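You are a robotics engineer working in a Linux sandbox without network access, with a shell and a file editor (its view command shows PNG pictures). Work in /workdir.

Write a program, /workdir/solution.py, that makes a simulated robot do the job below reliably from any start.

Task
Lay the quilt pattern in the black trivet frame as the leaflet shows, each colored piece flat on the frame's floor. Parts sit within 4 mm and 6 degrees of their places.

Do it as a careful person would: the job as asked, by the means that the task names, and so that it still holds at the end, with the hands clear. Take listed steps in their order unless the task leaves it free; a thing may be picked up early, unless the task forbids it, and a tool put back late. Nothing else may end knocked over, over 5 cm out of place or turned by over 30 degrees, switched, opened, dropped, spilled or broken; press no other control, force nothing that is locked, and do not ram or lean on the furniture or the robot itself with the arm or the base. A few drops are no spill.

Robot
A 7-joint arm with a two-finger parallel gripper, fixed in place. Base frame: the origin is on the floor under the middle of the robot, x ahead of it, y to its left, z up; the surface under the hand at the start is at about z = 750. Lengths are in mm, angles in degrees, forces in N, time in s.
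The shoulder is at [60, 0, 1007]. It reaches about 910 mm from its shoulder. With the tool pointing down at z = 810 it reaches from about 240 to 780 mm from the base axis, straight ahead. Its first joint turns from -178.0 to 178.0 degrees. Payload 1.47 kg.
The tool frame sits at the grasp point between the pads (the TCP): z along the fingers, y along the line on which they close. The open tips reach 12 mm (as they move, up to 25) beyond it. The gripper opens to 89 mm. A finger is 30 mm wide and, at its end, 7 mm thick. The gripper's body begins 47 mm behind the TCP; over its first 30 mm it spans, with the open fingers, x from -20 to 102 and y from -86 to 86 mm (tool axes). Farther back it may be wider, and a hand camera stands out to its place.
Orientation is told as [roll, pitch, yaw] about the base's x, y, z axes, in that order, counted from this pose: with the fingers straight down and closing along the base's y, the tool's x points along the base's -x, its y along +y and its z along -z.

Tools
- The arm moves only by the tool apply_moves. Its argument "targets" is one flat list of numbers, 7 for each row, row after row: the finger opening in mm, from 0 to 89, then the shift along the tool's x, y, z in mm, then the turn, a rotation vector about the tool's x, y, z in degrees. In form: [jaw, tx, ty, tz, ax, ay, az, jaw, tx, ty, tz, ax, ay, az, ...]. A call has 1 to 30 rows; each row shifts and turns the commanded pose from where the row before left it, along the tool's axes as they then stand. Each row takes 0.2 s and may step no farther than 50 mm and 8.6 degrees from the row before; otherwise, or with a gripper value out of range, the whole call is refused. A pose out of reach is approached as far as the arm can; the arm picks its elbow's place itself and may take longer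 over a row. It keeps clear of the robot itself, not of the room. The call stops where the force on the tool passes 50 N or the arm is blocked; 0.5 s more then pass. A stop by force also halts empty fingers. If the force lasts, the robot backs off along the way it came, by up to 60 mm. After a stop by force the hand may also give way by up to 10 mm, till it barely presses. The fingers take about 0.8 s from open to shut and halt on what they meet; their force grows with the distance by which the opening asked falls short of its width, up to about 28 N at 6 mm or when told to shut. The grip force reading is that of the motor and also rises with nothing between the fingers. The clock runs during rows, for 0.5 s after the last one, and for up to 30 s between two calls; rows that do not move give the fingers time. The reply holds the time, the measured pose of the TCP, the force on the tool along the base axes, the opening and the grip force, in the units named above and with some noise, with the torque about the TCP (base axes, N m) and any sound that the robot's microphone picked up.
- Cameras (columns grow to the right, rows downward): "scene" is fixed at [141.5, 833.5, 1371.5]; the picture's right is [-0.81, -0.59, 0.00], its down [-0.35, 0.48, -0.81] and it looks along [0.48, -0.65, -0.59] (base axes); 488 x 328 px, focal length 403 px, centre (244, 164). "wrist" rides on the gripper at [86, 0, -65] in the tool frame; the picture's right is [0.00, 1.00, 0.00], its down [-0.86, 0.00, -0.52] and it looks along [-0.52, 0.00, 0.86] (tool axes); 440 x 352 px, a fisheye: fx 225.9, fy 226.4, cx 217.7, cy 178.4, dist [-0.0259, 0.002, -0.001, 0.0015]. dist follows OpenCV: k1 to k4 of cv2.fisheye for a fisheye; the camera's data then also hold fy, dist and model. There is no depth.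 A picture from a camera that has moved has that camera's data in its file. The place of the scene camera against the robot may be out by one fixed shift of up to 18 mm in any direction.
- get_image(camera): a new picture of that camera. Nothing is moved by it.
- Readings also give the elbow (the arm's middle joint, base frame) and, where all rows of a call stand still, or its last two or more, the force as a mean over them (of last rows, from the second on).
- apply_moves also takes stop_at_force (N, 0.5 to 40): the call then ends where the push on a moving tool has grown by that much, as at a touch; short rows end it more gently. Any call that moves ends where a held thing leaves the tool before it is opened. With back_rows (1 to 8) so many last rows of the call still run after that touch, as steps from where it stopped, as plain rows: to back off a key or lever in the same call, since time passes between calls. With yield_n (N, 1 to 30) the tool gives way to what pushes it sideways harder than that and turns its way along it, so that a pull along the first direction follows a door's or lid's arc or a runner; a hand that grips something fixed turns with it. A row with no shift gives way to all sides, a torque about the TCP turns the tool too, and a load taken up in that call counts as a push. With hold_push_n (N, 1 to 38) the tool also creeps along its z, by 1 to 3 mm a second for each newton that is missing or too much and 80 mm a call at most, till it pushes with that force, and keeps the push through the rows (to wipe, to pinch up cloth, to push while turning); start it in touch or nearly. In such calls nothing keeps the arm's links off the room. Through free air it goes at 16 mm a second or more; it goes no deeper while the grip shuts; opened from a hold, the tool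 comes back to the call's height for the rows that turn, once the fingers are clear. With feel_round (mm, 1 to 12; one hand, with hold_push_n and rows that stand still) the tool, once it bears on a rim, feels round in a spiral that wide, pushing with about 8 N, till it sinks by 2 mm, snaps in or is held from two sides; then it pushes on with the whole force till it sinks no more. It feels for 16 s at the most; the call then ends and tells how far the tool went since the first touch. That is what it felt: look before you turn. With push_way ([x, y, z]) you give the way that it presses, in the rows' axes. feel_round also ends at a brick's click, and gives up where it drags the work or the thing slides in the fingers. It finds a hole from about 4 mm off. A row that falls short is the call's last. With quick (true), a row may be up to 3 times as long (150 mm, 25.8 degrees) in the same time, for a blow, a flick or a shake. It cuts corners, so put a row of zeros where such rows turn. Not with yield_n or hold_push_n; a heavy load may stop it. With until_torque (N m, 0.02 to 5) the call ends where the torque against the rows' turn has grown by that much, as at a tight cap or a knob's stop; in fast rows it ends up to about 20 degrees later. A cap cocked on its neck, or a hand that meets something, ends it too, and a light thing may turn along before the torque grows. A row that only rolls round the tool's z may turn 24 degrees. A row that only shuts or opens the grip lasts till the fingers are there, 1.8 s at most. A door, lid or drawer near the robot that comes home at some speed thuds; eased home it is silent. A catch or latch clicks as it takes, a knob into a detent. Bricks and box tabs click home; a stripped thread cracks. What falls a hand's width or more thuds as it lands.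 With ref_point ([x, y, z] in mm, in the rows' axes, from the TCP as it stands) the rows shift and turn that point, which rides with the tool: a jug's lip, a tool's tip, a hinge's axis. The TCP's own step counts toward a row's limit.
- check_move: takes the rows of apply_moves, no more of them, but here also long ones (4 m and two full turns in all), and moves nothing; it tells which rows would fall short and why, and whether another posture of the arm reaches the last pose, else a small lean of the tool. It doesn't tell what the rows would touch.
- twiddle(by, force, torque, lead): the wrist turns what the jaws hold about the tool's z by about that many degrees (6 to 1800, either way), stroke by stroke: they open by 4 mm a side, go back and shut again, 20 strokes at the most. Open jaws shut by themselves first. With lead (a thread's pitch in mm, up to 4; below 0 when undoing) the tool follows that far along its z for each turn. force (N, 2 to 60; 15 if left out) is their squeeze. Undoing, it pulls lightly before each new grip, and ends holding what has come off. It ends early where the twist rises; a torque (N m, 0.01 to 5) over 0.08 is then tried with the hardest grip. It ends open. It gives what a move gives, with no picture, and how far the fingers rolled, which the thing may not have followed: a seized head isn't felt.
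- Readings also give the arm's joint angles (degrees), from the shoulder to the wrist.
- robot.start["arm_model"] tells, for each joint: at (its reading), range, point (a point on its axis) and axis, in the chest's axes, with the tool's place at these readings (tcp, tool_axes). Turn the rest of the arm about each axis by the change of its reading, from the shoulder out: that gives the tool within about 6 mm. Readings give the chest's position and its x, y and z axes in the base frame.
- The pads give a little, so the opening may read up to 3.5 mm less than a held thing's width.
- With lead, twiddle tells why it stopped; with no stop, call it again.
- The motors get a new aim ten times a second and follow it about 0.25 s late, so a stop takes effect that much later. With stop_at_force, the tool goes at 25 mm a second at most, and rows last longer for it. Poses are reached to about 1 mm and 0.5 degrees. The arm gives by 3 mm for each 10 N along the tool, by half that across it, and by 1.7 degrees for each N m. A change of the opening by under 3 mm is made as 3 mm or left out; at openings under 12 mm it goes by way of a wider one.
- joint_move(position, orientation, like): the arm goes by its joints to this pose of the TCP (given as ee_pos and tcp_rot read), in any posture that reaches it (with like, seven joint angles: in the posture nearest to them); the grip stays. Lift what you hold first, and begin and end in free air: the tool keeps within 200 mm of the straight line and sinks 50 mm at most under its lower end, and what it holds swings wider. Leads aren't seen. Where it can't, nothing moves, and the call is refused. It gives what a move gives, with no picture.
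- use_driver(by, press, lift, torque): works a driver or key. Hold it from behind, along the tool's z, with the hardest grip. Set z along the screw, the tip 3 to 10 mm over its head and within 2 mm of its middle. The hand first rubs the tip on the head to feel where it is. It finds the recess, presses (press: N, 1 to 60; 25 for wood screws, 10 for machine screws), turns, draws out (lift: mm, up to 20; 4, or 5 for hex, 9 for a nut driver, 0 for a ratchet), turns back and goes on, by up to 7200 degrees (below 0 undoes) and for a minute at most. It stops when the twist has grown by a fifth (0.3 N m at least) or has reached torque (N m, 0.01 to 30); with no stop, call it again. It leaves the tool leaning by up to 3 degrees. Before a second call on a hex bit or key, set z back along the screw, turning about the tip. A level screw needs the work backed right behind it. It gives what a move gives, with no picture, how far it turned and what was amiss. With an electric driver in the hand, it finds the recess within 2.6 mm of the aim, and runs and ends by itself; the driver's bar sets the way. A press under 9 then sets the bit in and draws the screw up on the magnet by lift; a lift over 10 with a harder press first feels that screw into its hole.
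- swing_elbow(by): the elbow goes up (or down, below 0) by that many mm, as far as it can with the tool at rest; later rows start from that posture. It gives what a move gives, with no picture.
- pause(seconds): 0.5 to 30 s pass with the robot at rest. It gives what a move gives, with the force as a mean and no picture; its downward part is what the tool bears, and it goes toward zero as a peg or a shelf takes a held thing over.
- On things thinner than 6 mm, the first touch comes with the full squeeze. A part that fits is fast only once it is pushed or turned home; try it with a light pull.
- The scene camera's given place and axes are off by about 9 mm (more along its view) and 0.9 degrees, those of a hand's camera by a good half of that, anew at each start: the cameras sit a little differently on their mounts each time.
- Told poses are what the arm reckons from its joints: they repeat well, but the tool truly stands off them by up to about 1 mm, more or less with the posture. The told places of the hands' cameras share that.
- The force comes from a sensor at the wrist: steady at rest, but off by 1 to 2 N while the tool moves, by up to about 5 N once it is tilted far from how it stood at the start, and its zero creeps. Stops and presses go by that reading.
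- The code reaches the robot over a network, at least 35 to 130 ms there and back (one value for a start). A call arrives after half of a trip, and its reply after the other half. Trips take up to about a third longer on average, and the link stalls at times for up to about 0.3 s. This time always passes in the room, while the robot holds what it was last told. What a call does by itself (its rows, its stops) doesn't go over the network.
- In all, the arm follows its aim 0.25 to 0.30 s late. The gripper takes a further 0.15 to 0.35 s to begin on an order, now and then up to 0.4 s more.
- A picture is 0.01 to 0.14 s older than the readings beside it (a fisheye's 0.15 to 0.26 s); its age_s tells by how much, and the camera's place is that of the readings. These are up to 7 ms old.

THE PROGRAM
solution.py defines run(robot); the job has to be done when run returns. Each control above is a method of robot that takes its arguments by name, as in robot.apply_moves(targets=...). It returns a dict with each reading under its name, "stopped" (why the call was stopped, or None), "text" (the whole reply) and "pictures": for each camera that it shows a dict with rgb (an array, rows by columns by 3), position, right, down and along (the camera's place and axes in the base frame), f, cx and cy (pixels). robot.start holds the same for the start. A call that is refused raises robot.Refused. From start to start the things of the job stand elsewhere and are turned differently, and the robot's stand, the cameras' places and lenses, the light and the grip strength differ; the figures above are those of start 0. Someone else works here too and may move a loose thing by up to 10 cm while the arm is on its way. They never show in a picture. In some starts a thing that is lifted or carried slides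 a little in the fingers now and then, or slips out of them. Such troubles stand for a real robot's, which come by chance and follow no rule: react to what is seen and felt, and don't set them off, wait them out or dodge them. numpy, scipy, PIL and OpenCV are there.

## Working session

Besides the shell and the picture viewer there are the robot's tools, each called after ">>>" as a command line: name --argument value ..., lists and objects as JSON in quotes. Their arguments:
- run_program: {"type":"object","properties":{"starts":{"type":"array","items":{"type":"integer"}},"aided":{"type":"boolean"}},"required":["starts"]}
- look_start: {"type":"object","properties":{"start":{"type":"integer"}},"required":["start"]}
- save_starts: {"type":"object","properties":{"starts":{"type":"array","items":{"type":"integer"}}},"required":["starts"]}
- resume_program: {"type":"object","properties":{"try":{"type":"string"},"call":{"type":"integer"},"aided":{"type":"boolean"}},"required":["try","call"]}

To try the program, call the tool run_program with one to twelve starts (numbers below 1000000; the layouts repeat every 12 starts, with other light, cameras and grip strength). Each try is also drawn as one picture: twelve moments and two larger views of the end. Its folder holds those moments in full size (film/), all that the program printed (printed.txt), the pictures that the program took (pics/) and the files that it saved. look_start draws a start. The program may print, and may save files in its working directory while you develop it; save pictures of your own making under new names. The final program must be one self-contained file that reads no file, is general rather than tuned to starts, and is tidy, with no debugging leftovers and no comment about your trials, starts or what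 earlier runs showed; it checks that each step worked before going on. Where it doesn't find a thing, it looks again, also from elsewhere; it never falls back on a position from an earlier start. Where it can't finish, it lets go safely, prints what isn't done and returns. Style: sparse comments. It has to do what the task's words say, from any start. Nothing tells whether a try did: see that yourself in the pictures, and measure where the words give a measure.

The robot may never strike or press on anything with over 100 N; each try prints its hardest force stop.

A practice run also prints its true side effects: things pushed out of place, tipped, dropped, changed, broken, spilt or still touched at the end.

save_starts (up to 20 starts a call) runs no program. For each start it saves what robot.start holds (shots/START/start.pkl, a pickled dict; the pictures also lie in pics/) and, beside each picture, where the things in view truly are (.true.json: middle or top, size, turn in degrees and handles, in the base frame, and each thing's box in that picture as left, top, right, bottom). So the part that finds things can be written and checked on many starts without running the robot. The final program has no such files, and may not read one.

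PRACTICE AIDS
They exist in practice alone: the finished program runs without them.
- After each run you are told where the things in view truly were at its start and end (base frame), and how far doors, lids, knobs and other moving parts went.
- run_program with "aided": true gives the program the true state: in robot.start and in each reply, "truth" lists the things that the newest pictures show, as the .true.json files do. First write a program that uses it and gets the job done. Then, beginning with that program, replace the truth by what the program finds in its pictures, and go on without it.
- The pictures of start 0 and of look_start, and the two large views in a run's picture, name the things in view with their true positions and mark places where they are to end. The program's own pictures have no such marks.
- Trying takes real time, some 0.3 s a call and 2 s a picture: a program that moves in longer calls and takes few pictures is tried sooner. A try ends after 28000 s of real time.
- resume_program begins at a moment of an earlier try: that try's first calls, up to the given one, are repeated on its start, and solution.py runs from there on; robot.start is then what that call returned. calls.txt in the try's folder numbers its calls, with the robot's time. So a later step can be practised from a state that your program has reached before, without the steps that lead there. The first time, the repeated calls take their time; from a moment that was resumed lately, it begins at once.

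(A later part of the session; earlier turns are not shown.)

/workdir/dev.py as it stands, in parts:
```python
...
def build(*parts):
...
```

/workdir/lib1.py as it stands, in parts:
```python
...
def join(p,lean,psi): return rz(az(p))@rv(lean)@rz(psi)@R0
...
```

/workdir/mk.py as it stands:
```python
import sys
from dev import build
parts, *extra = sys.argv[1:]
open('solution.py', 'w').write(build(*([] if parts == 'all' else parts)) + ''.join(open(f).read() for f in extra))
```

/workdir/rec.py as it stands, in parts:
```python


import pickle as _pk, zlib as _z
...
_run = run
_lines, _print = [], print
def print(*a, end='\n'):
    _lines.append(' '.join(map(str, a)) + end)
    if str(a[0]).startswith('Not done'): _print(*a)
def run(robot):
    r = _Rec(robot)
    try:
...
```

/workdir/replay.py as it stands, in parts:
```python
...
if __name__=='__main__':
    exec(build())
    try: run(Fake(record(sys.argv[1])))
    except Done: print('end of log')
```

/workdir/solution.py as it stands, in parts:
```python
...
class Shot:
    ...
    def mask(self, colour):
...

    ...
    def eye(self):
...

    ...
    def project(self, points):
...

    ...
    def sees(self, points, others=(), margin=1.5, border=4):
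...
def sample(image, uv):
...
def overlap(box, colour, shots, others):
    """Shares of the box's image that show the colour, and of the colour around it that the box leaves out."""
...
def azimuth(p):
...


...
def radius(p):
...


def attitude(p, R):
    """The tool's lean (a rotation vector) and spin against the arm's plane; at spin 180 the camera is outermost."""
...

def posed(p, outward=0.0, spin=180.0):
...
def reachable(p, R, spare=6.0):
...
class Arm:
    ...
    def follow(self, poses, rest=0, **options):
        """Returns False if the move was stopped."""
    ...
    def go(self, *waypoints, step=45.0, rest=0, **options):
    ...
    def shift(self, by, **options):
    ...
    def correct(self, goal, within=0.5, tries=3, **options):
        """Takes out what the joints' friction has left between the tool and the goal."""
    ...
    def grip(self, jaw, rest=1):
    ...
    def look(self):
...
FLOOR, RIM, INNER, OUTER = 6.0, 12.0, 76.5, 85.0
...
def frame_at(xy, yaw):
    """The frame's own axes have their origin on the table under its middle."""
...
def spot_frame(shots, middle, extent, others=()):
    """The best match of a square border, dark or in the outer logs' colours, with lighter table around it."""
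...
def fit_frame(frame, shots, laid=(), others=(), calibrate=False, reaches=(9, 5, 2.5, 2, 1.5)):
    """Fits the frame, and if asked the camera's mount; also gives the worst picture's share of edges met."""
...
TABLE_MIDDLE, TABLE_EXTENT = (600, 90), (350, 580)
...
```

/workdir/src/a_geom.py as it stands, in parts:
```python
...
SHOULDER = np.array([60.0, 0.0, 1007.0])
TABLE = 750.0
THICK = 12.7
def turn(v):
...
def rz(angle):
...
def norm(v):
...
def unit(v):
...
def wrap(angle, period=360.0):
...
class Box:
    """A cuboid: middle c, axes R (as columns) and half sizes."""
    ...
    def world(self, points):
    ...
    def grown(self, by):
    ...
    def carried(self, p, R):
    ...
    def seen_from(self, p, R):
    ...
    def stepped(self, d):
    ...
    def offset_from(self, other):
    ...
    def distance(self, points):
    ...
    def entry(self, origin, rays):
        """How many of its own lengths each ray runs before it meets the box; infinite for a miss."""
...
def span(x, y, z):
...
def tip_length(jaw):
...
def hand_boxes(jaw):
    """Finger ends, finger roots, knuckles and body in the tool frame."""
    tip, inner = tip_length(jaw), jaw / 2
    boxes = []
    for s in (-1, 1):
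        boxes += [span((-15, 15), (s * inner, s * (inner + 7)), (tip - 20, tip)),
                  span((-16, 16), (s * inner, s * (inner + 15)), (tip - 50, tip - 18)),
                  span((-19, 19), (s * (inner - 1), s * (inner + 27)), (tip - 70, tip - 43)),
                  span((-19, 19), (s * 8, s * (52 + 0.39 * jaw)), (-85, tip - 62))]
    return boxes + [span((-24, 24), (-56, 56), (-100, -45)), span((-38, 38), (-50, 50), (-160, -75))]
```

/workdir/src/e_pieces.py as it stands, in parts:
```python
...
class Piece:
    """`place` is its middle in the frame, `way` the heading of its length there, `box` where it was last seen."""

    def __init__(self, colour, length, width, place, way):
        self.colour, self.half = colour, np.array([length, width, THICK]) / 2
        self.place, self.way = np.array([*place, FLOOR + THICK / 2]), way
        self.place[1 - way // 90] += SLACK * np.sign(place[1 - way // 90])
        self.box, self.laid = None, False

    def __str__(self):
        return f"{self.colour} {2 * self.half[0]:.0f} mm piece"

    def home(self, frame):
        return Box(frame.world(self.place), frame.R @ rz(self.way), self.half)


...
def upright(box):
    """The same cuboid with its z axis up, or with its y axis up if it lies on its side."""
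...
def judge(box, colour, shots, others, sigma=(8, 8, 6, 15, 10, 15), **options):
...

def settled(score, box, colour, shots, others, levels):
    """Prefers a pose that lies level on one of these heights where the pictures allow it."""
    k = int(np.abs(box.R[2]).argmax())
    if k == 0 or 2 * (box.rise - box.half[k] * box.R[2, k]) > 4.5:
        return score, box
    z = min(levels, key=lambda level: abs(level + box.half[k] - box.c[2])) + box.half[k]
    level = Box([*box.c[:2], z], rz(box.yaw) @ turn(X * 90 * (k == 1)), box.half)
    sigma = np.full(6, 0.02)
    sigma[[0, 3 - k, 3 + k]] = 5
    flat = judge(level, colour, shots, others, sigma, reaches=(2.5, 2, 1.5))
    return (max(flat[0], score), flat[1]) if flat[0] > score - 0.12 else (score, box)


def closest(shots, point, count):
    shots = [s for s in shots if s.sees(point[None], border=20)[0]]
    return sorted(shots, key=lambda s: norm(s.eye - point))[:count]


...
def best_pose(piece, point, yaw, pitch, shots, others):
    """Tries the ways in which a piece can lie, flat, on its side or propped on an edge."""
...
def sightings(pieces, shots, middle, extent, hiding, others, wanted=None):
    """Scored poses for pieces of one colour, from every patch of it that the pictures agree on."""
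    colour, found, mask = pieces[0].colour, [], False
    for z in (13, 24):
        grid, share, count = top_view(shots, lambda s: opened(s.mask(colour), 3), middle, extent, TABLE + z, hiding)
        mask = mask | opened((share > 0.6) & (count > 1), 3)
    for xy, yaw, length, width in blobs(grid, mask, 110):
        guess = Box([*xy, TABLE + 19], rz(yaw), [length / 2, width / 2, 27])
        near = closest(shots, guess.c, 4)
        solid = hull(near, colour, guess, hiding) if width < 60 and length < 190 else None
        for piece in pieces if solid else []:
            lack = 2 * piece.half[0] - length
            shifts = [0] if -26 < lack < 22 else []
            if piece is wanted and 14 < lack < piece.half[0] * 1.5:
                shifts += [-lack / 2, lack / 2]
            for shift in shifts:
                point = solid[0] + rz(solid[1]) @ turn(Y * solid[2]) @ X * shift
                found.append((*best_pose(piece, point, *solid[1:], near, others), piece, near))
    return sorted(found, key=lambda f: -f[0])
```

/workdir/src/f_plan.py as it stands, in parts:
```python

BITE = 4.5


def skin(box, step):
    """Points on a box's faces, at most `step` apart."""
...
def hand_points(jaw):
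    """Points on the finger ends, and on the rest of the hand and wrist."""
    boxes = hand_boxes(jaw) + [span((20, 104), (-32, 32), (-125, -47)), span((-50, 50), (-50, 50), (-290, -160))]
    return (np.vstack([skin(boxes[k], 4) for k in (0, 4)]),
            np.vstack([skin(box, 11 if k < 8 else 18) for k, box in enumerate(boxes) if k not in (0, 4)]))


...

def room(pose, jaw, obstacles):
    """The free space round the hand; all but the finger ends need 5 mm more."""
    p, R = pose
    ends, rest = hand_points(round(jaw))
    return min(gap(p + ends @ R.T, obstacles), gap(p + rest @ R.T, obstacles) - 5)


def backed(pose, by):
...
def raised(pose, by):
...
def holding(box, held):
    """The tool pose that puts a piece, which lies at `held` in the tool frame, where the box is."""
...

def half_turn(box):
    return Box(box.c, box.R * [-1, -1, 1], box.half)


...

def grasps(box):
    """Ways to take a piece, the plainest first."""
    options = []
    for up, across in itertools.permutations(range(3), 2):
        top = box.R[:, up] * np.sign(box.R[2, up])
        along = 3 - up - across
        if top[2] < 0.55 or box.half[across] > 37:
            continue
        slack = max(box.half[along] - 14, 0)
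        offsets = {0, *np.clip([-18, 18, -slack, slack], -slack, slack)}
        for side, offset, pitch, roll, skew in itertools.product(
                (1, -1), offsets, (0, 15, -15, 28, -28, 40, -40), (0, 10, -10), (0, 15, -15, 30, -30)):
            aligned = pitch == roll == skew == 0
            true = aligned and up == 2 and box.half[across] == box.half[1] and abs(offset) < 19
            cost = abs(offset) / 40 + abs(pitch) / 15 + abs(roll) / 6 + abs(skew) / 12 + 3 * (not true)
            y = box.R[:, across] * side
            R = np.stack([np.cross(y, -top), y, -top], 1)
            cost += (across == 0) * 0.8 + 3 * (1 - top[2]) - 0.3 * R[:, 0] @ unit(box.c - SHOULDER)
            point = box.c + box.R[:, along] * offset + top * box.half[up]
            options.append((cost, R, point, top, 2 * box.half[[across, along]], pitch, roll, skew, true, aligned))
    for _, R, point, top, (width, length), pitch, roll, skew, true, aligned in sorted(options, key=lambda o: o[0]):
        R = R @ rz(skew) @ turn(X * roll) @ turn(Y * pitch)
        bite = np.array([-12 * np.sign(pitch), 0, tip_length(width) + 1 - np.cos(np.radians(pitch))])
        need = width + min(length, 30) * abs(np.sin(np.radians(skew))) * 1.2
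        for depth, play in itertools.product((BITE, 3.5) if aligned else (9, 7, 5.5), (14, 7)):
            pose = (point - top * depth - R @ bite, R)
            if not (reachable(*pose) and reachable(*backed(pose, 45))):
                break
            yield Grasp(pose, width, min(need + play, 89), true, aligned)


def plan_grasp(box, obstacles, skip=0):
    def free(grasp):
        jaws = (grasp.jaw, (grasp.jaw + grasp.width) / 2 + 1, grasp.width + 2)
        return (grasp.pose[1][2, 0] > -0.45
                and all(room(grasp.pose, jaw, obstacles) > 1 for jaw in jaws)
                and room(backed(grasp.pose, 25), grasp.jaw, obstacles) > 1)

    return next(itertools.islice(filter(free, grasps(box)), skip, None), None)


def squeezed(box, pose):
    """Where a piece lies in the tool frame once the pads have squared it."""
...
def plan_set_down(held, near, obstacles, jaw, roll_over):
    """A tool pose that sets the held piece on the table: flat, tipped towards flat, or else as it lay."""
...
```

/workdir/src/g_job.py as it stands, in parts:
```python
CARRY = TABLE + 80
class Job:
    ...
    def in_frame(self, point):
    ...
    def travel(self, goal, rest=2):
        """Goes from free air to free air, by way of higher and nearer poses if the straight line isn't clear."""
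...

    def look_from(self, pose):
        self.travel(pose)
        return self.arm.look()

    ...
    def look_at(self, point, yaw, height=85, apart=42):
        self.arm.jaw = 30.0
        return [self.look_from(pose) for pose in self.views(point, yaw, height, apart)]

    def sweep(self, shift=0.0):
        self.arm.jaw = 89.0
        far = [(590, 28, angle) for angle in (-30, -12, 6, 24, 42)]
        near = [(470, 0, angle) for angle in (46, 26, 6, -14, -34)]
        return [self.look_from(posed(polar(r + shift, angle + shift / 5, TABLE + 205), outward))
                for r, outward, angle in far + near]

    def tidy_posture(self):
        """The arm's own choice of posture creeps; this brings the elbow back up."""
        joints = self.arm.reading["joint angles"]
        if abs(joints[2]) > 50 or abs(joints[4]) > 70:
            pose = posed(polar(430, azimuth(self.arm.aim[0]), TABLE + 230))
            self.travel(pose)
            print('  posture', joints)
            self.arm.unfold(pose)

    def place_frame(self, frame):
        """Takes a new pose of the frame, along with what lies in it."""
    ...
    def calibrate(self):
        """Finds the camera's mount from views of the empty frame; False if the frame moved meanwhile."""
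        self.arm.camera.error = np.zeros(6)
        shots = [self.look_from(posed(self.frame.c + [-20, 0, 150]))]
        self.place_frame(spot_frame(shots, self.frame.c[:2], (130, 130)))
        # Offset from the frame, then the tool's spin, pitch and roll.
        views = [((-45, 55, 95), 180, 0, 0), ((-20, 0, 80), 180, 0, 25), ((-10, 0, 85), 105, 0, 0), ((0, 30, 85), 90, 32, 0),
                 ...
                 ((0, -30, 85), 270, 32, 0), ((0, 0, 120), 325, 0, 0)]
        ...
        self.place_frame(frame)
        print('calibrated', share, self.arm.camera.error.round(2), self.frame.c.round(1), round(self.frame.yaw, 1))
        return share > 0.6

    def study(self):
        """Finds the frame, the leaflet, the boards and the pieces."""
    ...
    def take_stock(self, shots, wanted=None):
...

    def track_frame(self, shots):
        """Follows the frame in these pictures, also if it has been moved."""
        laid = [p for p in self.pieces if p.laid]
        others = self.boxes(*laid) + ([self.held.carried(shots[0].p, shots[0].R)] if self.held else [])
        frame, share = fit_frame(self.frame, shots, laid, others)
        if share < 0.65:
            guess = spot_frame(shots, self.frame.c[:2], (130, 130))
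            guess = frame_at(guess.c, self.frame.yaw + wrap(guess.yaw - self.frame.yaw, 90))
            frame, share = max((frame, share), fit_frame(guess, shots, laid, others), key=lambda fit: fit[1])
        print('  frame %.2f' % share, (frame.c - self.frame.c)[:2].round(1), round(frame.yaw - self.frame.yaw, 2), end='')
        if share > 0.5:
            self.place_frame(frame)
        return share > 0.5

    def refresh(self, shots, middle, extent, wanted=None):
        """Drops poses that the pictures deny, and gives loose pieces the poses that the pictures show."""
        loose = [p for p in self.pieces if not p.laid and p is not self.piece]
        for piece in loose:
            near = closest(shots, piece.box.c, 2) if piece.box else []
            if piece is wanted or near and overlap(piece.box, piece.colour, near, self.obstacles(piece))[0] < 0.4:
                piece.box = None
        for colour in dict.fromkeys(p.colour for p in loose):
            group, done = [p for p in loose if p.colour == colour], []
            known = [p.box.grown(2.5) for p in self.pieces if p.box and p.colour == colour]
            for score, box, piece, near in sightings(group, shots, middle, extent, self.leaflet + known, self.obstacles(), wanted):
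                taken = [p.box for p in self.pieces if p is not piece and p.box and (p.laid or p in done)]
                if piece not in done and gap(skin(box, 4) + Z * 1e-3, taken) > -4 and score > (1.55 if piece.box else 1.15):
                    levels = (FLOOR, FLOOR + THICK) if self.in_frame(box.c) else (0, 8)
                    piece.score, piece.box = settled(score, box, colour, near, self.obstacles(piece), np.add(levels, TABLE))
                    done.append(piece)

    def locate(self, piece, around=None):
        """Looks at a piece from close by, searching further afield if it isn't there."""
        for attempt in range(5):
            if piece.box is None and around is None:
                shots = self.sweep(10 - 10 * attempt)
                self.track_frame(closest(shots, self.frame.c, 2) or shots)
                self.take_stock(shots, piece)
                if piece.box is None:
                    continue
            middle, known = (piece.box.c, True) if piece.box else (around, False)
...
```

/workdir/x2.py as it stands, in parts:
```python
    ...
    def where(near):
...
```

View /workdir/v/a.png

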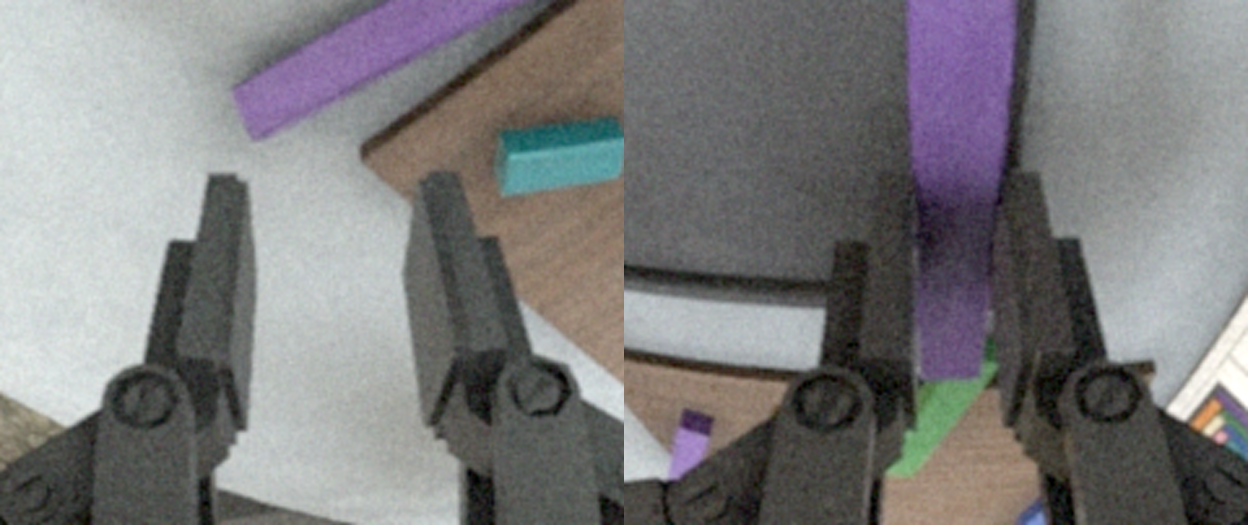

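```bash
cd /workdir && cp -r src src_v1
python3 - <<'E'
import re
def sub(path, a, b):
    s=open(path).read(); assert s.count(a)==1,(path,a,s.count(a)); open(path,'w').write(s.replace(a,b))
sub('src/a_geom.py','''    """Finger ends, finger roots, knuckles and body in the tool frame."""
    tip, inner = tip_length(jaw), jaw / 2
    boxes = []
    for s in (-1, 1):
        boxes += [span((-15, 15), (s * inner, s * (inner + 7)), (tip - 20, tip)),
                  span((-16, 16), (s * inner, s * (inner + 15)), (tip - 50, tip - 18)),
                  span((-19, 19), (s * (inner - 1), s * (inner + 27)), (tip - 70, tip - 43)),
                  span((-19, 19), (s * 8, s * (52 + 0.39 * jaw)), (-85, tip - 62))]
    return boxes + [span((-24, 24), (-56, 56), (-100, -45)), span((-38, 38), (-50, 50), (-160, -75))]
''','''    """Finger ends, finger roots, knuckles, links and body in the tool frame."""
    tip, inner = tip_length(jaw), jaw / 2
    parts = [(15, (inner, inner + 7), (tip - 20, tip)), (15, (inner, inner + 14.3), (tip - 50, tip - 7.6)),
             (19, (inner - 1, inner + 27), (tip - 70, tip - 43)), (19, (8, 52 + 0.39 * jaw), (-85, tip - 62))]
    boxes = [span((-x, x), np.multiply(y, side), z) for x, y, z in parts for side in (-1, 1)]
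    return boxes + [span((-24, 24), (-56, 56), (-100, -45)), span((-38, 38), (-50, 50), (-160, -75))]
''')
sub('src/f_plan.py','''    """Points on the finger ends, and on the rest of the hand and wrist."""''','''    """Points on the fingers, and on the rest of the hand and wrist."""''')
sub('src/f_plan.py','''    return (np.vstack([skin(boxes[k], 4) for k in (0, 4)]),
            np.vstack([skin(box, 11 if k < 8 else 18) for k, box in enumerate(boxes) if k not in (0, 4)]))''',
'''    return (np.vstack([skin(box, 4) for box in boxes[:2]] + [skin(box, 7.5) for box in boxes[2:4]]),
            np.vstack([skin(box, 11) for box in boxes[4:8]] + [skin(box, 18) for box in boxes[8:]]))''')
sub('src/f_plan.py','all but the finger ends need','all but the fingers need')
sub('src/f_plan.py','BITE = 4.5\n','DEEP, SHALLOW = 9.0, 4.5\n')
sub('src/f_plan.py','def grasps(box):\n','def grasps(box, bite):\n')
sub('src/f_plan.py','''        slack = max(box.half[along] - 14, 0)
        offsets = {0, *np.clip([-18, 18, -slack, slack], -slack, slack)}
''','''        slack, spare = max(box.half[along] - 14, 0), np.clip(box.half[along] - 20, 0, 18)
        offsets = {0, -spare, spare, -slack, slack}
''')
sub('src/f_plan.py','and abs(offset) < 19\n','and abs(offset) <= spare\n')
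sub('src/f_plan.py','''        bite = np.array([-12''','''        edge = np.array([-12''')
sub('src/f_plan.py','''        for depth, play in itertools.product((BITE, 3.5) if aligned else (9, 7, 5.5), (14, 7)):
            pose = (point - top * depth - R @ bite, R)''','''        depths = [d for d in (DEEP, 6, SHALLOW, 3.5) if d <= (bite if true else SHALLOW)] if aligned else (DEEP, 7, 5.5)
        for depth, play in itertools.product(depths, (14, 7)):
            pose = (point - top * depth - R @ edge, R)''')
sub('src/f_plan.py','def plan_grasp(box, obstacles, skip=0):','def plan_grasp(box, bite, obstacles, skip):')
sub('src/f_plan.py','filter(free, grasps(box))','filter(free, grasps(box, bite))')
open('src/f_plan.py','a').write('''

def plan_press(box, way, obstacles):
    """A pose of the shut fingers on top of a piece, from which they can drag it along `way`."""
    top = box.c + Z * (100 - box.entry(box.c + Z * 100, -Z))
    spins = sorted(((box.yaw - azimuth(top) + k) % 360 for k in (0, 180)), key=lambda a: abs(a - 180))
    pitches = (0, 12, -12) if box.half[0] > 17 else (12, -12)
    turns = [posed(top, 0, spin)[1] @ turn(Y * pitch) for spin in spins for pitch in pitches]
    for R in turns + [posed(top, outward)[1] for outward in (15, 28, 38, 46)]:
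        tips = hand_points(0)[0] @ R.T
        pose = (top - tips[tips[:, 2] < tips[:, 2].min() + 0.5].mean(0), R)
        if all(reachable(p, R) and room((p + Z * 4, R), 0, obstacles) > 1
               for p in (pose[0], pose[0] + way, backed(pose, 25)[0])):
            return pose
    return None


def plan_shove(box, obstacles):
    """The drag that brings a piece into the clear and nearer the robot."""
    higher = [o for o in obstacles if o.c[2] + o.rise > box.c[2] - box.rise + 3]
    points, inward = skin(box.grown(-1), 5), unit((SHOULDER - box.c) * [1, 1, 0])

    def space(way):
        return min([o.distance(points + way).min() for o in higher] + [22])

    def worth(way):
        if min(space(way * t) for t in (0.2, 0.4, 0.6, 0.8, 1)) < min(space(0), 2) - 1.5:
            return -100
        return space(way) + way @ inward * (0.6 if radius(box.c) > 620 else 0.02)

    return max((rz(box.yaw + angle) @ X * length for angle in range(0, 360, 15) for length in (12, 24, 45)), key=worth)
''')
sub('src/e_pieces.py','''        self.box, self.laid = None, False
''','''        self.roomy = colour not in ("yellow", "red")
        self.box, self.score, self.laid = None, 0.0, False
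''')
sub('src/e_pieces.py','''`box` where it was last seen."""''','''`box` where it was last seen.

    Beside a roomy piece's place the frame is still empty enough for the fingers.
    """''')
sub('src/e_pieces.py','''def settled(score, box, colour, shots, others, levels):
    """Prefers a pose that lies level on one of these heights where the pictures allow it."""
    k = int(np.abs(box.R[2]).argmax())
    if k == 0 or 2 * (box.rise - box.half[k] * box.R[2, k]) > 4.5:
        return score, box
''','''def doubt(box, colour, shots, hiding, others):
    """How far the pictures are from showing the colour up to both ends of the box and no farther."""
    local = np.array(list(itertools.product(box.half[0] + [-9, -6, -3, 5, 8, 11], (-4, 0, 4), (-3, 0, 3))))
    inside, total = local[:, 0] < box.half[0], 0
    for points in (box.world(local), box.world(-local)):
        right = count = 0
        for shot in shots:
            past = shot.sees(points, hiding) & (box.grown(1.5).entry(shot.eye, points - shot.eye) == np.inf)
            seen = np.array([inside & shot.sees(points, others), ~inside & past])
            shown = sample(shot.mask(colour).astype(np.float32), shot.project(points)) > 0.5
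            right, count = right + (seen & (shown == inside)).sum(1), count + seen.sum(1)
        total += 1 - ((right + 0.5) / (count + 1)).min()
    return total


def settled(score, box, colour, shots, others, levels):
    """Prefers a pose that lies level on one of these heights where the pictures allow it."""
    k = 1 + int(np.abs(box.R[2, 1:]).argmax())
''')
sub('src/e_pieces.py','''def closest(shots, point, count):
    shots = [s for s in shots if s.sees(point[None], border=20)[0]]
    return sorted(shots, key=lambda s: norm(s.eye - point))[:count]
''','''def closest(shots, box, count):
    """The pictures that show most of a box's length, the nearest first."""
    line = box.world(np.outer(np.linspace(-1, 1, 5), X * box.half[0]))
    ranked = [(s.sees(line, border=12).sum(), -norm(s.eye - box.c), k) for k, s in enumerate(shots)]
    return [shots[k] for seen, _, k in sorted(ranked, reverse=True)[:count] if seen > 2]
''')
sub('src/e_pieces.py','closest(shots, guess.c, 4)','closest(shots, guess, 4)')
sub('src/e_pieces.py','''                found.append((*best_pose(piece, point, *solid[1:], near, others), piece, near))
    return sorted(found, key=lambda f: -f[0])''','''                found.append((piece, *best_pose(piece, point, *solid[1:], near, others), near))
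    return found''')
sub('src/e_pieces.py','"""Scored poses for pieces','"""Scored poses, each with its pictures, for pieces')
E
python3 - <<'E'
s=open('/workdir/src/g_job.py').read()
head=s[:s.index('    def track_frame')]
head=head.replace("            print('  posture', joints)","            log('  posture', joints)").replace("print('calibrated'","log('calibrated'")
head=head.replace("        self.arm.jaw = 30.0\n        return [self.look_from","        self.open(30)\n        return [self.look_from").replace("        self.arm.jaw = 89.0\n","        self.open(89)\n")
head=head.replace('''    def look_from(self, pose):''','''    def open(self, jaw):
        """Sets the opening for the next move, unless a piece is held."""
        if self.held is None:
            self.arm.jaw = float(jaw)

    def look_from(self, pose):''')
open('/workdir/src/g_job.py','w').write(head+'''    def track_frame(self, shots):
        """Follows the frame in these pictures, also if it has been moved."""
        laid = [p for p in self.pieces if p.laid]
        others = self.boxes(*laid) + [self.held.carried(s.p, s.R) for s in shots if self.held]
        frame, share = fit_frame(self.frame, shots, laid, others)
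        if share < 0.7:
            guess = spot_frame(shots, self.frame.c[:2], (130, 130))
            guess = frame_at(guess.c, self.frame.yaw + wrap(guess.yaw - self.frame.yaw, 90))
            frame, share = max((frame, share), fit_frame(guess, shots, laid, others), key=lambda fit: fit[1])
        log('  frame %.2f' % share, (frame.c - self.frame.c)[:2].round(1), round(frame.yaw - self.frame.yaw, 2), end='')
        if share > 0.55:
            self.place_frame(frame)
        return share > 0.55

    def find_frame(self):
        """Looks for the frame from higher up, then all over the table."""
        if self.track_frame(self.look_at(self.frame.c, azimuth(self.frame.c), 170, 50)):
            return True
        self.place_frame(spot_frame(self.sweep(), TABLE_MIDDLE, (280, 480), self.leaflet))
        return self.track_frame(self.look_at(self.frame.c, azimuth(self.frame.c), 130, 50))

    def refresh(self, shots, middle, extent, wanted=None):
        """Looks anew for the wanted piece, for lost ones and for those whose poses the pictures deny."""
        def stale(piece):
            if piece.box is None or piece is wanted:
                return True
            near = closest(shots, piece.box, 2)
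            return len(near) > 1 and overlap(piece.box, piece.colour, near, self.obstacles(piece))[0] < 0.4

        loose = [p for p in self.pieces if not p.laid and p is not self.piece]
        for colour in dict.fromkeys(p.colour for p in loose if stale(p)):
            group = [p for p in loose if p.colour == colour and (stale(p) or len(closest(shots, p.box, 3)) > 2)]
            self.assign(group, shots, middle, extent, wanted)

    def assign(self, group, shots, middle, extent, wanted):
        """Gives pieces of one colour the poses that together explain the pictures best."""
        colour, others = group[0].colour, self.obstacles(*group)
        fixed = [p.box for p in self.pieces if p.box and p not in group and (p.laid or p.colour == colour)]
        hiding = self.leaflet + [p.box.grown(2.5) for p in self.pieces if p.box in fixed and p.colour == colour]
        found = sightings(group, shots, middle, extent, hiding, others, wanted)
        for piece in group:
            near = closest(shots, piece.box, 4) if piece.box else []
            if len(near) > 1:
                found.append((piece, *judge(piece.box, colour, near, others), near))
        options = {piece: [(1.05, None, 0, [])] for piece in group}
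        for piece, score, box, near in found:
            if apart(box, fixed):
                options[piece].append((score - 0.4 * doubt(box, colour, near, hiding, others), box, score, near))
        choices = [choice for choice in itertools.product(*options.values())
                   if all(apart(a[1], [b[1]]) for a, b in itertools.combinations(choice, 2) if a[1] and b[1])]
        for piece, (worth, box, score, near) in zip(group, max(choices, key=lambda c: sum(o[0] for o in c))):
            if box:
                levels = (FLOOR, FLOOR + THICK) if self.in_frame(box.c) else (0, 8)
                box = settled(score, box, colour, near, others, np.add(levels, TABLE))[1]
            piece.score, piece.box = worth, box
            log('   see', piece, '%.2f' % worth, box and (box.c.round(1), round(box.yaw), round(box.tilt)), [round(float(o[0]), 2) for o in options[piece][1:]])

    def locate(self, piece, around):
        """Looks at a piece from close by, searching further afield if it isn't there."""
        for attempt in range(6):
            if piece.box is None and around is None:
                shots = self.sweep(10 - 10 * attempt)
                self.track_frame(closest(shots, self.frame, 2) or shots)
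                self.take_stock(shots, piece)
                if piece.box is None:
                    continue
            known = piece.box is not None
            middle = piece.box.c if known else around
            if known:
                shots = self.look_at(middle, piece.box.yaw + 35 * attempt)
            else:
                shots = self.look_at(middle, azimuth(middle), 170, 50)
            if self.frame.distance(middle) < 60:
                self.track_frame(shots)
            self.refresh(shots, middle[:2], (190, 190), piece)
            around = None
            if known and piece.box and norm(piece.box.c - middle) < 35 and piece.score > 1.45 - 0.12 * attempt:
                return True
        return False

    def pick(self, piece, grasp):
        """Takes the piece and lifts it; False if that failed."""
        arm = self.arm
        self.open(grasp.jaw)
        if not self.travel(backed(grasp.pose, 36)):
            return False
        filled, stray = overlap(piece.box, piece.colour, [arm.look()], self.obstacles(piece))
        log('pick', piece, 'true', grasp.true, grasp.aligned, 'lean', attitude(*grasp.pose)[0].round(), round(attitude(*grasp.pose)[1]), 'jaw', round(grasp.jaw), 'fill %.2f %.2f' % (filled, stray))
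        if filled < 0.7 or stray > 0.3:
            return False
        if not (arm.go(backed(grasp.pose, 17), step=12) and arm.go(grasp.pose, step=3.5, stop_at_force=5)
                and arm.correct(grasp.pose, stop_at_force=5)):
            log('  blocked', (arm.pose[0] - grasp.pose[0]).round(1), arm.reading['stopped'])
            arm.go(backed(arm.aim, 40), step=15)
            return False
        width, pose = arm.grip(0), arm.pose
        held = squeezed(piece.box, pose)
        log('  width', width, 'err', (pose[0] - grasp.pose[0]).round(1), arm.reading['contact_force'], 'held', held.c.round(1))
        if not -4.5 < width - grasp.width < 2:
            arm.grip(max(grasp.jaw, width + 6))
            arm.go(backed(arm.aim, 40), step=15)
            return False
        self.piece, self.held, piece.box = piece, held, None
        low = held.carried(*pose)
        lift = CARRY - 40 - min(low.c[2] - low.rise, pose[0][2] - 35)
        arm.go(raised(arm.aim, 8), step=4)
        up = raised(arm.aim, max(lift - 8, 10))
        arm.go(up if reachable(*up, spare=1) else backed(arm.aim, 45), step=15)
        return self.still_held()

    def still_held(self):
        if self.arm.reading["stopped"]:
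            self.arm.follow([], rest=2)
        if self.arm.width < 6:
            log('  LOST at', self.arm.pose[0].round(), self.arm.reading['clock'])
            self.piece = self.held = None
        return self.held is not None

    def see_held(self, shot):
        """Measures how the piece lies between the pads; False if it has slid too far to be laid."""
        def fit(slide, pitch, play, **options):
            box = self.held.carried(X * slide, np.eye(3)).stepped([0, 0, 0, 0, pitch, 0]).carried(shot.p, shot.R)
            return judge(box, self.piece.colour, [shot], [], (4 * play, 0.5, play, 0.5, 1.5 * play, 0.5), **options)

        score, box = fit(0, 0, 1, reaches=(5, 2.5, 2, 1.5))
        if score < 1.65:
            wider = max((fit(slide, pitch, 4) for slide in (-10, 0, 10) for pitch in (-10, 0, 10)), key=lambda f: f[0])
            log('  WIDER %.2f %.2f' % (score, wider[0]))
            score, box = wider if wider[0] > score + 0.1 else (score, box)
        log('  held %.2f' % score, squared(box.seen_from(shot.p, shot.R)).offset_from(self.held).round(1))
        self.held = squared(box.seen_from(shot.p, shot.R))
        return score > 1.3 and self.held.tilt < 5 and abs(self.held.c[0]) < max(self.held.half[0] - 17, 3.5) \\
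            and 2 < self.bite() < (THICK - 1 if self.piece.roomy else 7.5)

    def bite(self):
        """How far the finger ends reach down the held piece's sides."""
        return THICK / 2 - self.held.local(Z * tip_length(self.arm.width))[2]

    def let_go(self, jaw):
        self.piece.box = upright(self.held.carried(*self.arm.pose))
        self.piece = self.held = None
        self.arm.grip(jaw, rest=2)
        self.arm.go(backed(self.arm.aim, 18), step=6)

    def set_down(self, roll_over=False):
        """Puts the piece on a bare part of the table, to be taken again."""
        arm, jaw = self.arm, 2 * np.abs(self.held.R[1]) @ self.held.half + (4 if roll_over else 8)
        near = (arm.aim[0] + self.frame.c) / 2
        pose = plan_set_down(self.held, near, self.obstacles(), jaw, roll_over)
        pose = pose or plan_set_down(self.held, near, [], jaw, False)
        self.travel(raised(pose, 40), rest=0)
        if self.still_held():
            arm.go(raised(pose, 14), step=12)
            arm.go(raised(pose, -8), step=2, stop_at_force=3)
            log('  set down', roll_over, pose[0].round(), (arm.pose[0] - pose[0]).round(1), arm.reading['contact_force'], arm.reading['joint angles'])
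            arm.shift(Z * 1.2)
            self.let_go(jaw)
            arm.go(raised(backed(arm.aim, 20), 25), step=20)

    def goal(self, piece):
        """The piece's place, turned so that the camera is on the side away from the robot."""
        home = piece.home(self.frame)
        turns = (0, 90, 180, 270) if piece.half[0] == piece.half[1] else (0, 180)
        boxes = [Box(home.c, home.R @ rz(a), home.half) for a in turns]
        return min(boxes, key=lambda box: abs(attitude(*holding(box, self.held))[1] - 180))

    def hover(self, piece, height):
        """Holds the piece over its place and checks on the frame and on the grip."""
        for _ in range(4):
            before = self.goal(piece)
            self.travel(raised(holding(before, self.held), height))
            if not self.still_held():
                return False
            shot = self.arm.look()
            firm = self.see_held(shot)
            if not self.track_frame([shot]):
                if not (self.find_frame() and self.still_held()):
                    return False
            elif norm(self.goal(piece).c - before.c) < 12:
                return firm
        return False

    def insert(self, piece, attempt):
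        """One end goes in first and is slid home; then the piece is levelled and lowered. False if it caught."""
        arm, goal, (length, width, _) = self.arm, self.goal(piece), piece.half
        square, k = length == width, self.pieces.index(piece)
        last, other = (goal.local(self.pieces[k - back].home(self.frame).c) for back in (1, 2))
        end, side = np.where((last + other)[:2] > 0, 1, -1) if square else \\
            (1 if last[0] > 0 else -1, -np.sign(goal.local(self.frame.c)[1]))
        end, side = end * (-1) ** attempt, side * (-1) ** (attempt * square)

        def barrier(x):
            wall = np.abs(self.frame.local(goal.world(X * x))[:2]).max() > INNER - 2
            return RIM - FLOOR if wall else THICK

        low, high = barrier(end * length), barrier(-end * length)
        pitch = max(np.degrees(np.arctan((high - low + 6) / (2 * length))), 1.0)
        pivot = np.array([end * length, side * width * square, 3 - THICK / 2])
        tilt = np.array([-side * pitch * square, end * pitch, 0])

        def pose(along, across, z, share):
            R = goal.R @ turn(tilt * share)
            corner = goal.world(pivot + [end * along, side * across, z])
            return holding(Box(corner - R @ pivot, R, goal.half), self.held)

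        def reached():
            return (goal.local(self.held.carried(*arm.pose).world(pivot)) - pivot) * [end, side, 1]

        bottom = 0 if piece.roomy else self.bite()
        state = [-2.5, -18 if piece.roomy else -2.5, max(low - 3 - 1.5 * square, bottom + 1.3), 1]
        above, inside = pose(*state[:2], THICK + 3 + 3 * square, 1), pose(*state)
        arm.go(above, step=6)
        arm.correct(above, within=0.7)
        zero = np.array(arm.reading["contact_force"])
        if not (arm.go(inside, step=2.5, stop_at_force=4) and arm.correct(inside, stop_at_force=4)):
            log('  CAUGHT going in', reached().round(1), arm.reading['stopped'])
            return False
        bias = arm.aim[0] - inside[0], arm.aim[1] @ inside[1].T

        def move(force=12, step=2.5):
            p, R = pose(*state)
            done = arm.go((p + bias[0], bias[1] @ R), step=step, stop_at_force=force)
            log('     ', np.round(state, 1), done, reached().round(1), (goal.R.T @ (zero - arm.reading["contact_force"]) * [end, side, -1]).round(1))
            return done

        for axis in range(1 + square):
            for state[axis] in np.arange(1.2, 6, 0.8):
                if not move():
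                    return False
                push = (zero - arm.reading["contact_force"]) @ goal.R[:, axis] * (end, side)[axis]
                if push > 2.2:
                    break
            state[axis] -= push / 5
        state[2:] = min(state[2], max(high - 4, bottom + 1.3)), 0
        if not move():
            return False
        state[:3] = state[0] - 0.5, state[1] - 0.5 * square, bottom - 2
        move(5, 2)
        if reached()[2] > bottom + 2.5:
            return False
        return arm.shift(Z * (0.3 if piece.roomy else 1.0))

    def lay(self, piece, tried):
        """Puts the held piece into the frame, or back on the table if it won't go."""
        self.held = squared(self.held)
        for attempt in range(tried, tried + 3):
            if not (self.hover(piece, 55) and self.hover(piece, 24)):
                break
            if self.insert(piece, attempt) and self.still_held():
                self.let_go(2 * piece.half[1] + 5)
                return True
            self.arm.shift(Z * 30, step=6)
            if not self.still_held():
                break
        if self.held:
            self.set_down()
        return False

    def drag(self, piece, way):
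        """Presses the shut fingers lightly on the piece and draws it along; False if they can't get at it."""
        arm, pose = self.arm, plan_press(piece.box, way, self.obstacles(piece))
        if pose is None:
            log('  NO PRESS')
            return False
        self.open(0)
        if norm(arm.aim[0] - pose[0]) > 30:
            self.travel(backed(pose, 25))
        arm.go(raised(pose, 7), step=8, rest=3)
        arm.correct(raised(pose, 7), within=0.7)
        zero = arm.reading["contact_force"][2]
        if not arm.shift(-Z * 12, step=1.5, stop_at_force=3):
            for _ in range(3):
                lack = 4.0 - (arm.reading["contact_force"][2] - zero)
                if lack < 0.8 or not arm.shift(-Z * min(lack / 3, 1.3)):
                    break
            log('  press', (arm.pose[0] - pose[0]).round(1), arm.reading['contact_force'], 'way', way.round(1), end='')
            arm.shift(way, step=3, stop_at_force=14)
            log(' ->', (arm.pose[0] - pose[0] - way).round(1), arm.reading['contact_force'])
            piece.box = piece.box.carried(way, np.eye(3))
        arm.shift(Z * 6, step=3)
        arm.go(raised(backed(arm.aim, 25), 15), step=20)
        return True

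    def fault(self, piece):
        """How far the piece's worse end lies from its place, and how far its top stands proud."""
        home = piece.home(self.frame)
        ends = home.local(piece.box.world(np.outer((-1, 1), X * piece.half[0])))
        if piece.half[0] == piece.half[1]:
            ends = home.local(piece.box.c[None])
        inward = np.sign(home.local(self.frame.c)[1] + 1e-6)
        gap = max((ends[:, 1] * inward).max(), np.abs(ends[:, 1]).max() - 1, abs(ends[:, 0].mean()) - 1.5)
        return gap, piece.box.c[2] + piece.box.rise - home.c[2] - THICK / 2

    def in_slot(self, piece):
        home, box = piece.home(self.frame), piece.box
        along, across, up = np.abs(home.local(box.c))
        return along < 7 and across < 30 and up < 9 and box.tilt < 35 \\
            and abs(wrap(box.yaw - home.yaw, 90 if piece.half[0] == piece.half[1] else 180)) < 12

    def inspect(self, piece, shots):
        """Measures a piece that should lie in its place."""
        home, others = piece.home(self.frame), self.obstacles(piece)
        fits = [judge(box, piece.colour, shots, others) for box in (home, piece.box)]
        level = max((settled(0, box, piece.colour, shots, others, [TABLE + FLOOR]) for box in (home, piece.box)),
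                    key=lambda fit: fit[0])
        free = max(fits, key=lambda fit: fit[0])
        piece.score, piece.box = level if level[0] > free[0] - 0.12 else free
        log('  laid', piece, 'level %.2f free %.2f' % (level[0], free[0]), level[1].offset_from(home)[[0, 1, 5]].round(1), free[1].offset_from(home).round(1), np.round(self.fault(piece), 1), 't', self.arm.reading['clock'])

    def seat(self, piece):
        """Draws a piece that lies in its slot home against its neighbour, and checks it."""
        for attempt in range(3):
            if not self.in_slot(piece):
                break
            home, proud = piece.home(self.frame), self.fault(piece)[1]
            way = (home.c - piece.box.c) * [1, 1, 0]
            if attempt and proud > 2:
                way += 2.5 * unit(piece.box.R[:, 2] * [1, 1, 0])
            else:
                outward = home.R[:, 1] * np.sign(-home.local(self.frame.c)[1].round())
                way = outward * (way @ outward + 2.5)
            self.drag(piece, way)
            piece.box = home.grown(0) if attempt == 0 else piece.box
            shots = self.look_at(home.c, home.yaw, 80, 32)
            if not self.track_frame(shots):
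                return False
            self.inspect(piece, shots)
            if piece.score < 1.3:
                break
            gap, proud = self.fault(piece)
            piece.laid = gap < (1.1, 1.5, 2.5)[attempt] and proud < 1.5
            if piece.laid:
                break
        return piece.laid

    def do(self, piece):
        around, misses, tried = None, 0, 0
        for _ in range(12):
            self.tidy_posture()
            if not self.locate(piece, around):
                return False
            around, obstacles = piece.box.c, self.obstacles(piece)
            grasp = plan_grasp(piece.box, DEEP if piece.roomy else SHALLOW, obstacles, misses % 3 * 5)
            if grasp is None or misses % 4 == 3:
                log('SHOVE', piece)
                misses += 1
                self.drag(piece, plan_shove(piece.box, obstacles))
            elif not self.pick(piece, grasp):
                misses += 1
            else:
                misses = 0
                if not grasp.true:
                    self.set_down(grasp.aligned)
                elif self.lay(piece, tried) and self.seat(piece):
                    return True
                around, tried = self.arm.pose[0], tried + grasp.true
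        return False


def run(robot):
    job = Job(robot)
    if not job.study():
        print("Not done: the frame was not found.")
        return
    for piece in job.pieces:
        if not job.do(piece):
            print("Not done:", piece)
            break
''')
def sub(path, a, b):
    s=open(path).read(); assert s.count(a)==1,(path,a,s.count(a)); open(path,'w').write(s.replace(a,b))
sub('/workdir/src/f_plan.py','''def half_turn(box):
    return Box(box.c, box.R * [-1, -1, 1], box.half)
''','''def squared(held):
    """The same cuboid in the tool frame, with its x axis along the tool's and its z axis against the tool's."""
    R = held.R if abs(held.R[0, 0]) > abs(held.R[0, 1]) else held.R @ rz(90)
    x, z = R[:, 0] * np.sign(R[0, 0]), -R[:, 2] * np.sign(R[2, 2])
    return Box(held.c, np.stack([x, np.cross(z, x), z], 1), held.half)
''')
sub('/workdir/src/f_plan.py','''def room(pose''','''def apart(box, others):
    return all(other.distance(skin(box, 4)).min() > -4 for other in others if other.distance(box.c) < 90)


def room(pose''')
s=open('/workdir/rec.py').read()
s=s.replace("""_lines, _print = [], print
def print(*a, end='\\n'):
    _lines.append(' '.join(map(str, a)) + end)
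    if str(a[0]).startswith('Not done'): _print(*a)
""","""_lines = []
def log(*a, end='\\n'):
    _lines.append(' '.join(map(str, a)) + end)
""")
open('/workdir/rec.py','w').write(s)
open('/workdir/mk.py','w').write('''import sys,re
from dev import build
parts, *extra = sys.argv[1:]
text = build(*([] if parts in ('all', 'final') else parts))
if parts == 'final': text = re.sub(r'(?m)^ *log\\(.*\\n', '', text)
open('solution.py', 'w').write(text + ''.join(open(f).read() for f in extra))
''')
s=open('/workdir/replay.py').read()
open('/workdir/replay.py','w').write(s.replace("    exec(build())\n","    exec(build()); log=print\n"))
E
cd /workdir && python3 mk.py all rec.py && python3 -m pyflakes solution.py; python3 -c "import solution"
```

```text
python3.13: No module named pyflakes
```

```bash
cd /workdir && python3 - <<'E'
def sub(path, a, b):
    s=open(path).read(); assert s.count(a)==1,(path,a,s.count(a)); open(path,'w').write(s.replace(a,b))
G='src/g_job.py'
s=open(G).read()
a=s.index('    def inspect(self, piece, shots):'); b=s.index('def run(robot):')
s=s[:a]+'''    def inspect(self, piece, shots):
        """Measures a piece that should lie in its place."""
        home, others = piece.home(self.frame), self.obstacles(piece)
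        free = judge(home, piece.colour, shots, others)
        level = max((settled(0, box, piece.colour, shots, others, [TABLE + FLOOR]) for box in (home, free[1])),
                    key=lambda fit: fit[0])
        piece.score, piece.box = level if level[0] > free[0] - 0.12 else free
        log('  laid', piece, 'level %.2f free %.2f' % (level[0], free[0]), level[1].offset_from(home)[[0, 1, 5]].round(1), free[1].offset_from(home).round(1), np.round(self.fault(piece), 1), 't', self.arm.reading['clock'])

    def seat(self, piece, tolerance):
        """Draws a piece that lies in its slot home against its neighbour, and checks it."""
        home = piece.home(self.frame)
        way = (home.c - piece.box.c) * [1, 1, 0]
        if self.fault(piece)[1] > 2:
            way += 2.5 * unit(piece.box.R[:, 2] * [1, 1, 0])
        else:
            outward = home.R[:, 1] * np.sign(-home.local(self.frame.c)[1].round())
            way = outward * (way @ outward + 2.5)
        self.drag(piece, way)
        piece.box = home
        shots = self.look_at(home.c, home.yaw, 80, 32)
        if self.track_frame(shots):
            self.inspect(piece, shots)
            gap, proud = self.fault(piece)
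            piece.laid = piece.score > 1.3 and gap < tolerance and proud < 1.5

    def do(self, piece):
        around, misses, nudges, tried = None, 0, 0, 0
        for _ in range(14):
            self.tidy_posture()
            if not self.locate(piece, around):
                break
            around, obstacles = piece.box.c, self.obstacles(piece)
            if self.in_slot(piece) and nudges < 2:
                nudges += 1
                self.seat(piece, 1 + 0.7 * nudges)
            else:
                grasp = plan_grasp(piece.box, DEEP if piece.roomy else SHALLOW, obstacles, misses % 3 * 5)
                misses += 1
                if grasp is None or misses % 4 == 0:
                    log('SHOVE', piece)
                    self.drag(piece, plan_shove(piece.box, obstacles))
                elif self.pick(piece, grasp):
                    if not grasp.true:
                        self.set_down(grasp.aligned)
                    elif self.lay(piece, tried):
                        self.seat(piece, 1.1)
                    around, misses, nudges, tried = self.arm.pose[0], 0, 0, tried + grasp.true
            if piece.laid:
                break
        return piece.laid


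'''+s[b:]
open(G,'w').write(s)
sub(G,'''        return score > 1.3 and self.held.tilt < 5 and abs(self.held.c[0]) < max(self.held.half[0] - 17, 3.5) \\
            and 2 < self.bite() < (THICK - 1 if self.piece.roomy else 7.5)''','''        if self.piece.roomy:
            fits = self.bite() < THICK - 1 and abs(self.held.c[0]) < self.held.half[0] - 17
        else:
            fits = self.bite() < 7
        return fits and score > 1.3 and self.held.tilt < 5 and self.bite() > 2''')
sub(G,"max(low - 3 - 1.5 * square, bottom + 1.3)","max(low - 3.3, bottom + 1.3)")
sub(G,'''                self.let_go(2 * piece.half[1] + 5)
''','''                self.let_go(2 * piece.half[1] + 5)
                piece.box = Box([*piece.box.c[:2], TABLE + FLOOR + THICK / 2], rz(piece.box.yaw), piece.half)
''')
E
python3 mk.py all rec.py; cat t9.py | head -40; cat devcal.py | head -20
```

```text
from devcal import *
exec(build('a','b','c','d','e'))
import time,sys
ims=[]
for s in map(int,sys.argv[1:]):
    out,truth=load(s);cam=Camera(pickle.load(open(f'shots/{s}/start.pkl','rb')))
    sv=[Shot(cam,w,l) for t,w,l,_ in out if t=='survey'];fr=[Shot(cam,w,l) for t,w,l,_ in out if t=='frame']
    F=spot_frame(sv,TABLE_MIDDLE,(250,400));F1=spot_frame(fr[:1],F.c[:2],(120,120))
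    F2,q=fit_frame(F1,fr,calibrate=True,reaches=(20,14,8,5,2.5,2,1.5,1.5))
    P=pattern()
    for k,t in truth.items():
        if 'inlay' not in k[0]: continue
        sh=[Shot(cam,w,l) for tag,w,l,_ in out if tag=='piece %d %d'%(k[1][0],'long' in k[0]) and norm(np.subtract(l['ee_pos'],t['centre']))<170]
        if not sh: continue
        p=[p for p in P if p.colour==colour_of(k) and 2*p.half[0]==k[1][0]][0]
        r=sightings([p],sh,t['centre'][:2],(100,100),[])
        if not r: print(s,p,'none');continue
        sc,b,_=r[0]
        print(s,p,'%.2f'%sc,(b.c-t['centre']).round(1),'y%.1f t%.1f/%d'%(wrap(b.yaw-t['yaw'],180),b.tilt,t['tilt']),'low %.1f'%(b.c[2]-b.rise),len(sh))
        ims+=[overlay(x,[b],b.c,44,5,[piece_marks(x,b,p.colour,[],1.5)]) for x in sh[:2]]
sheet(ims[:12],4)
from dev import *
ERR={0:[-4.4,-5.2,9.9,-.45,.09,.44],1:[-2.6,1.8,-3.5,.42,.36,.22],2:[-6.2,1,-1.7,-.43,-.16,.83],3:[-7.4,-1.7,4,-.17,.2,.4],4:[-.85,-.85,-1.5,.19,-.35,-.25],6:[-3.8,1.4,-3,0,.26,-.69],7:[-8.5,-2.9,-1.5,.44,-.26,0],8:[6.4,-2.6,-2.5,.3,.05,-.06],9:[-.55,1.5,8.9,-.36,-.48,-.31],10:[-2.5,-5.4,6.5,-.3,.27,-.23],11:[-.3,-2.3,3.4,.21,.64,.34]}
COL=['yellow','teal','pink','blue','cream','green','orange','purple']
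def colour_of(k):
    if 'square' in k[0]: return 'red'
    return COL[int((k[1][0]-24)/16)-('long' in k[0])]
def all_truth(out,s):
    import json
    T={}
    for t,w,l,tr in out:
        for x in tr or []: T.setdefault((x['name'],tuple(x['size'])),x)
    return T
```

>>> run_program --starts '[0]'

```text
start 0: the program ran to its end; ended at 1384 s after 1099 calls; force stops 0; side effects: none; picture: runs/015_start0/film.png
truly, at the start (base frame, mm): trivet frame middle [571.0, 110.0, 756.0], turned -90.0 degrees; square inlay block middle [683.0, -289.0, 763.0], turned 66.0 degrees; short inlay log middle [526.0, 257.0, 764.0], turned 84.0 degrees; long inlay log middle [573.0, -75.0, 764.0], turned -90.0 degrees; short inlay log middle [525.0, 467.0, 764.0], turned 143.0 degrees; long inlay log middle [670.0, 438.0, 764.0], turned -5.0 degrees; short inlay log middle [483.0, -250.0, 764.0], turned 103.0 degrees; long inlay log middle [601.0, 311.0, 764.0], turned -90.0 degrees; short inlay log middle [652.0, 245.0, 763.0], turned 82.0 degrees; long inlay log middle [704.0, -207.0, 764.0], turned 81.0 degrees; short inlay log middle [746.0, 379.0, 756.0], turned -103.0 degrees; long inlay log middle [684.0, 504.0, 764.0], turned -137.0 degrees; short inlay log middle [699.0, 335.0, 764.0], turned -90.0 degrees; long inlay log middle [632.0, -49.0, 764.0], turned 74.0 degrees; short inlay log middle [552.0, 343.0, 764.0], turned -90.0 degrees; long inlay log middle [565.0, -257.0, 764.0], turned -79.0 degrees
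truly, at the end (base frame, mm): trivet frame middle [571.0, 110.0, 756.0], turned -90.0 degrees; square inlay block middle [683.0, -290.0, 763.0], turned 66.0 degrees; short inlay log middle [365.0, 96.0, 756.0], turned 105.0 degrees; long inlay log middle [550.0, 102.0, 762.0], turned 90.0 degrees; short inlay log middle [563.0, 131.0, 762.0], turned 180.0 degrees; long inlay log middle [592.0, 111.0, 762.0], turned 90.0 degrees; short inlay log middle [571.0, 73.0, 762.0], turned 180.0 degrees; long inlay log middle [534.0, 102.0, 762.0], turned -90.0 degrees; short inlay log middle [564.0, 147.0, 762.0], turned 0.0 degrees; long inlay log middle [608.0, 111.0, 762.0], turned -90.0 degrees; short inlay log middle [571.0, 57.0, 762.0], turned 180.0 degrees; long inlay log middle [518.0, 102.0, 762.0], turned -90.0 degrees; short inlay log middle [563.0, 163.0, 762.0], turned 180.0 degrees; long inlay log middle [624.0, 110.0, 762.0], turned 90.0 degrees; short inlay log middle [571.0, 42.0, 762.0], turned 180.0 degrees; long inlay log middle [503.0, 102.0, 762.0], turned 90.0 degrees
Not done: yellow 24 mm piece
```

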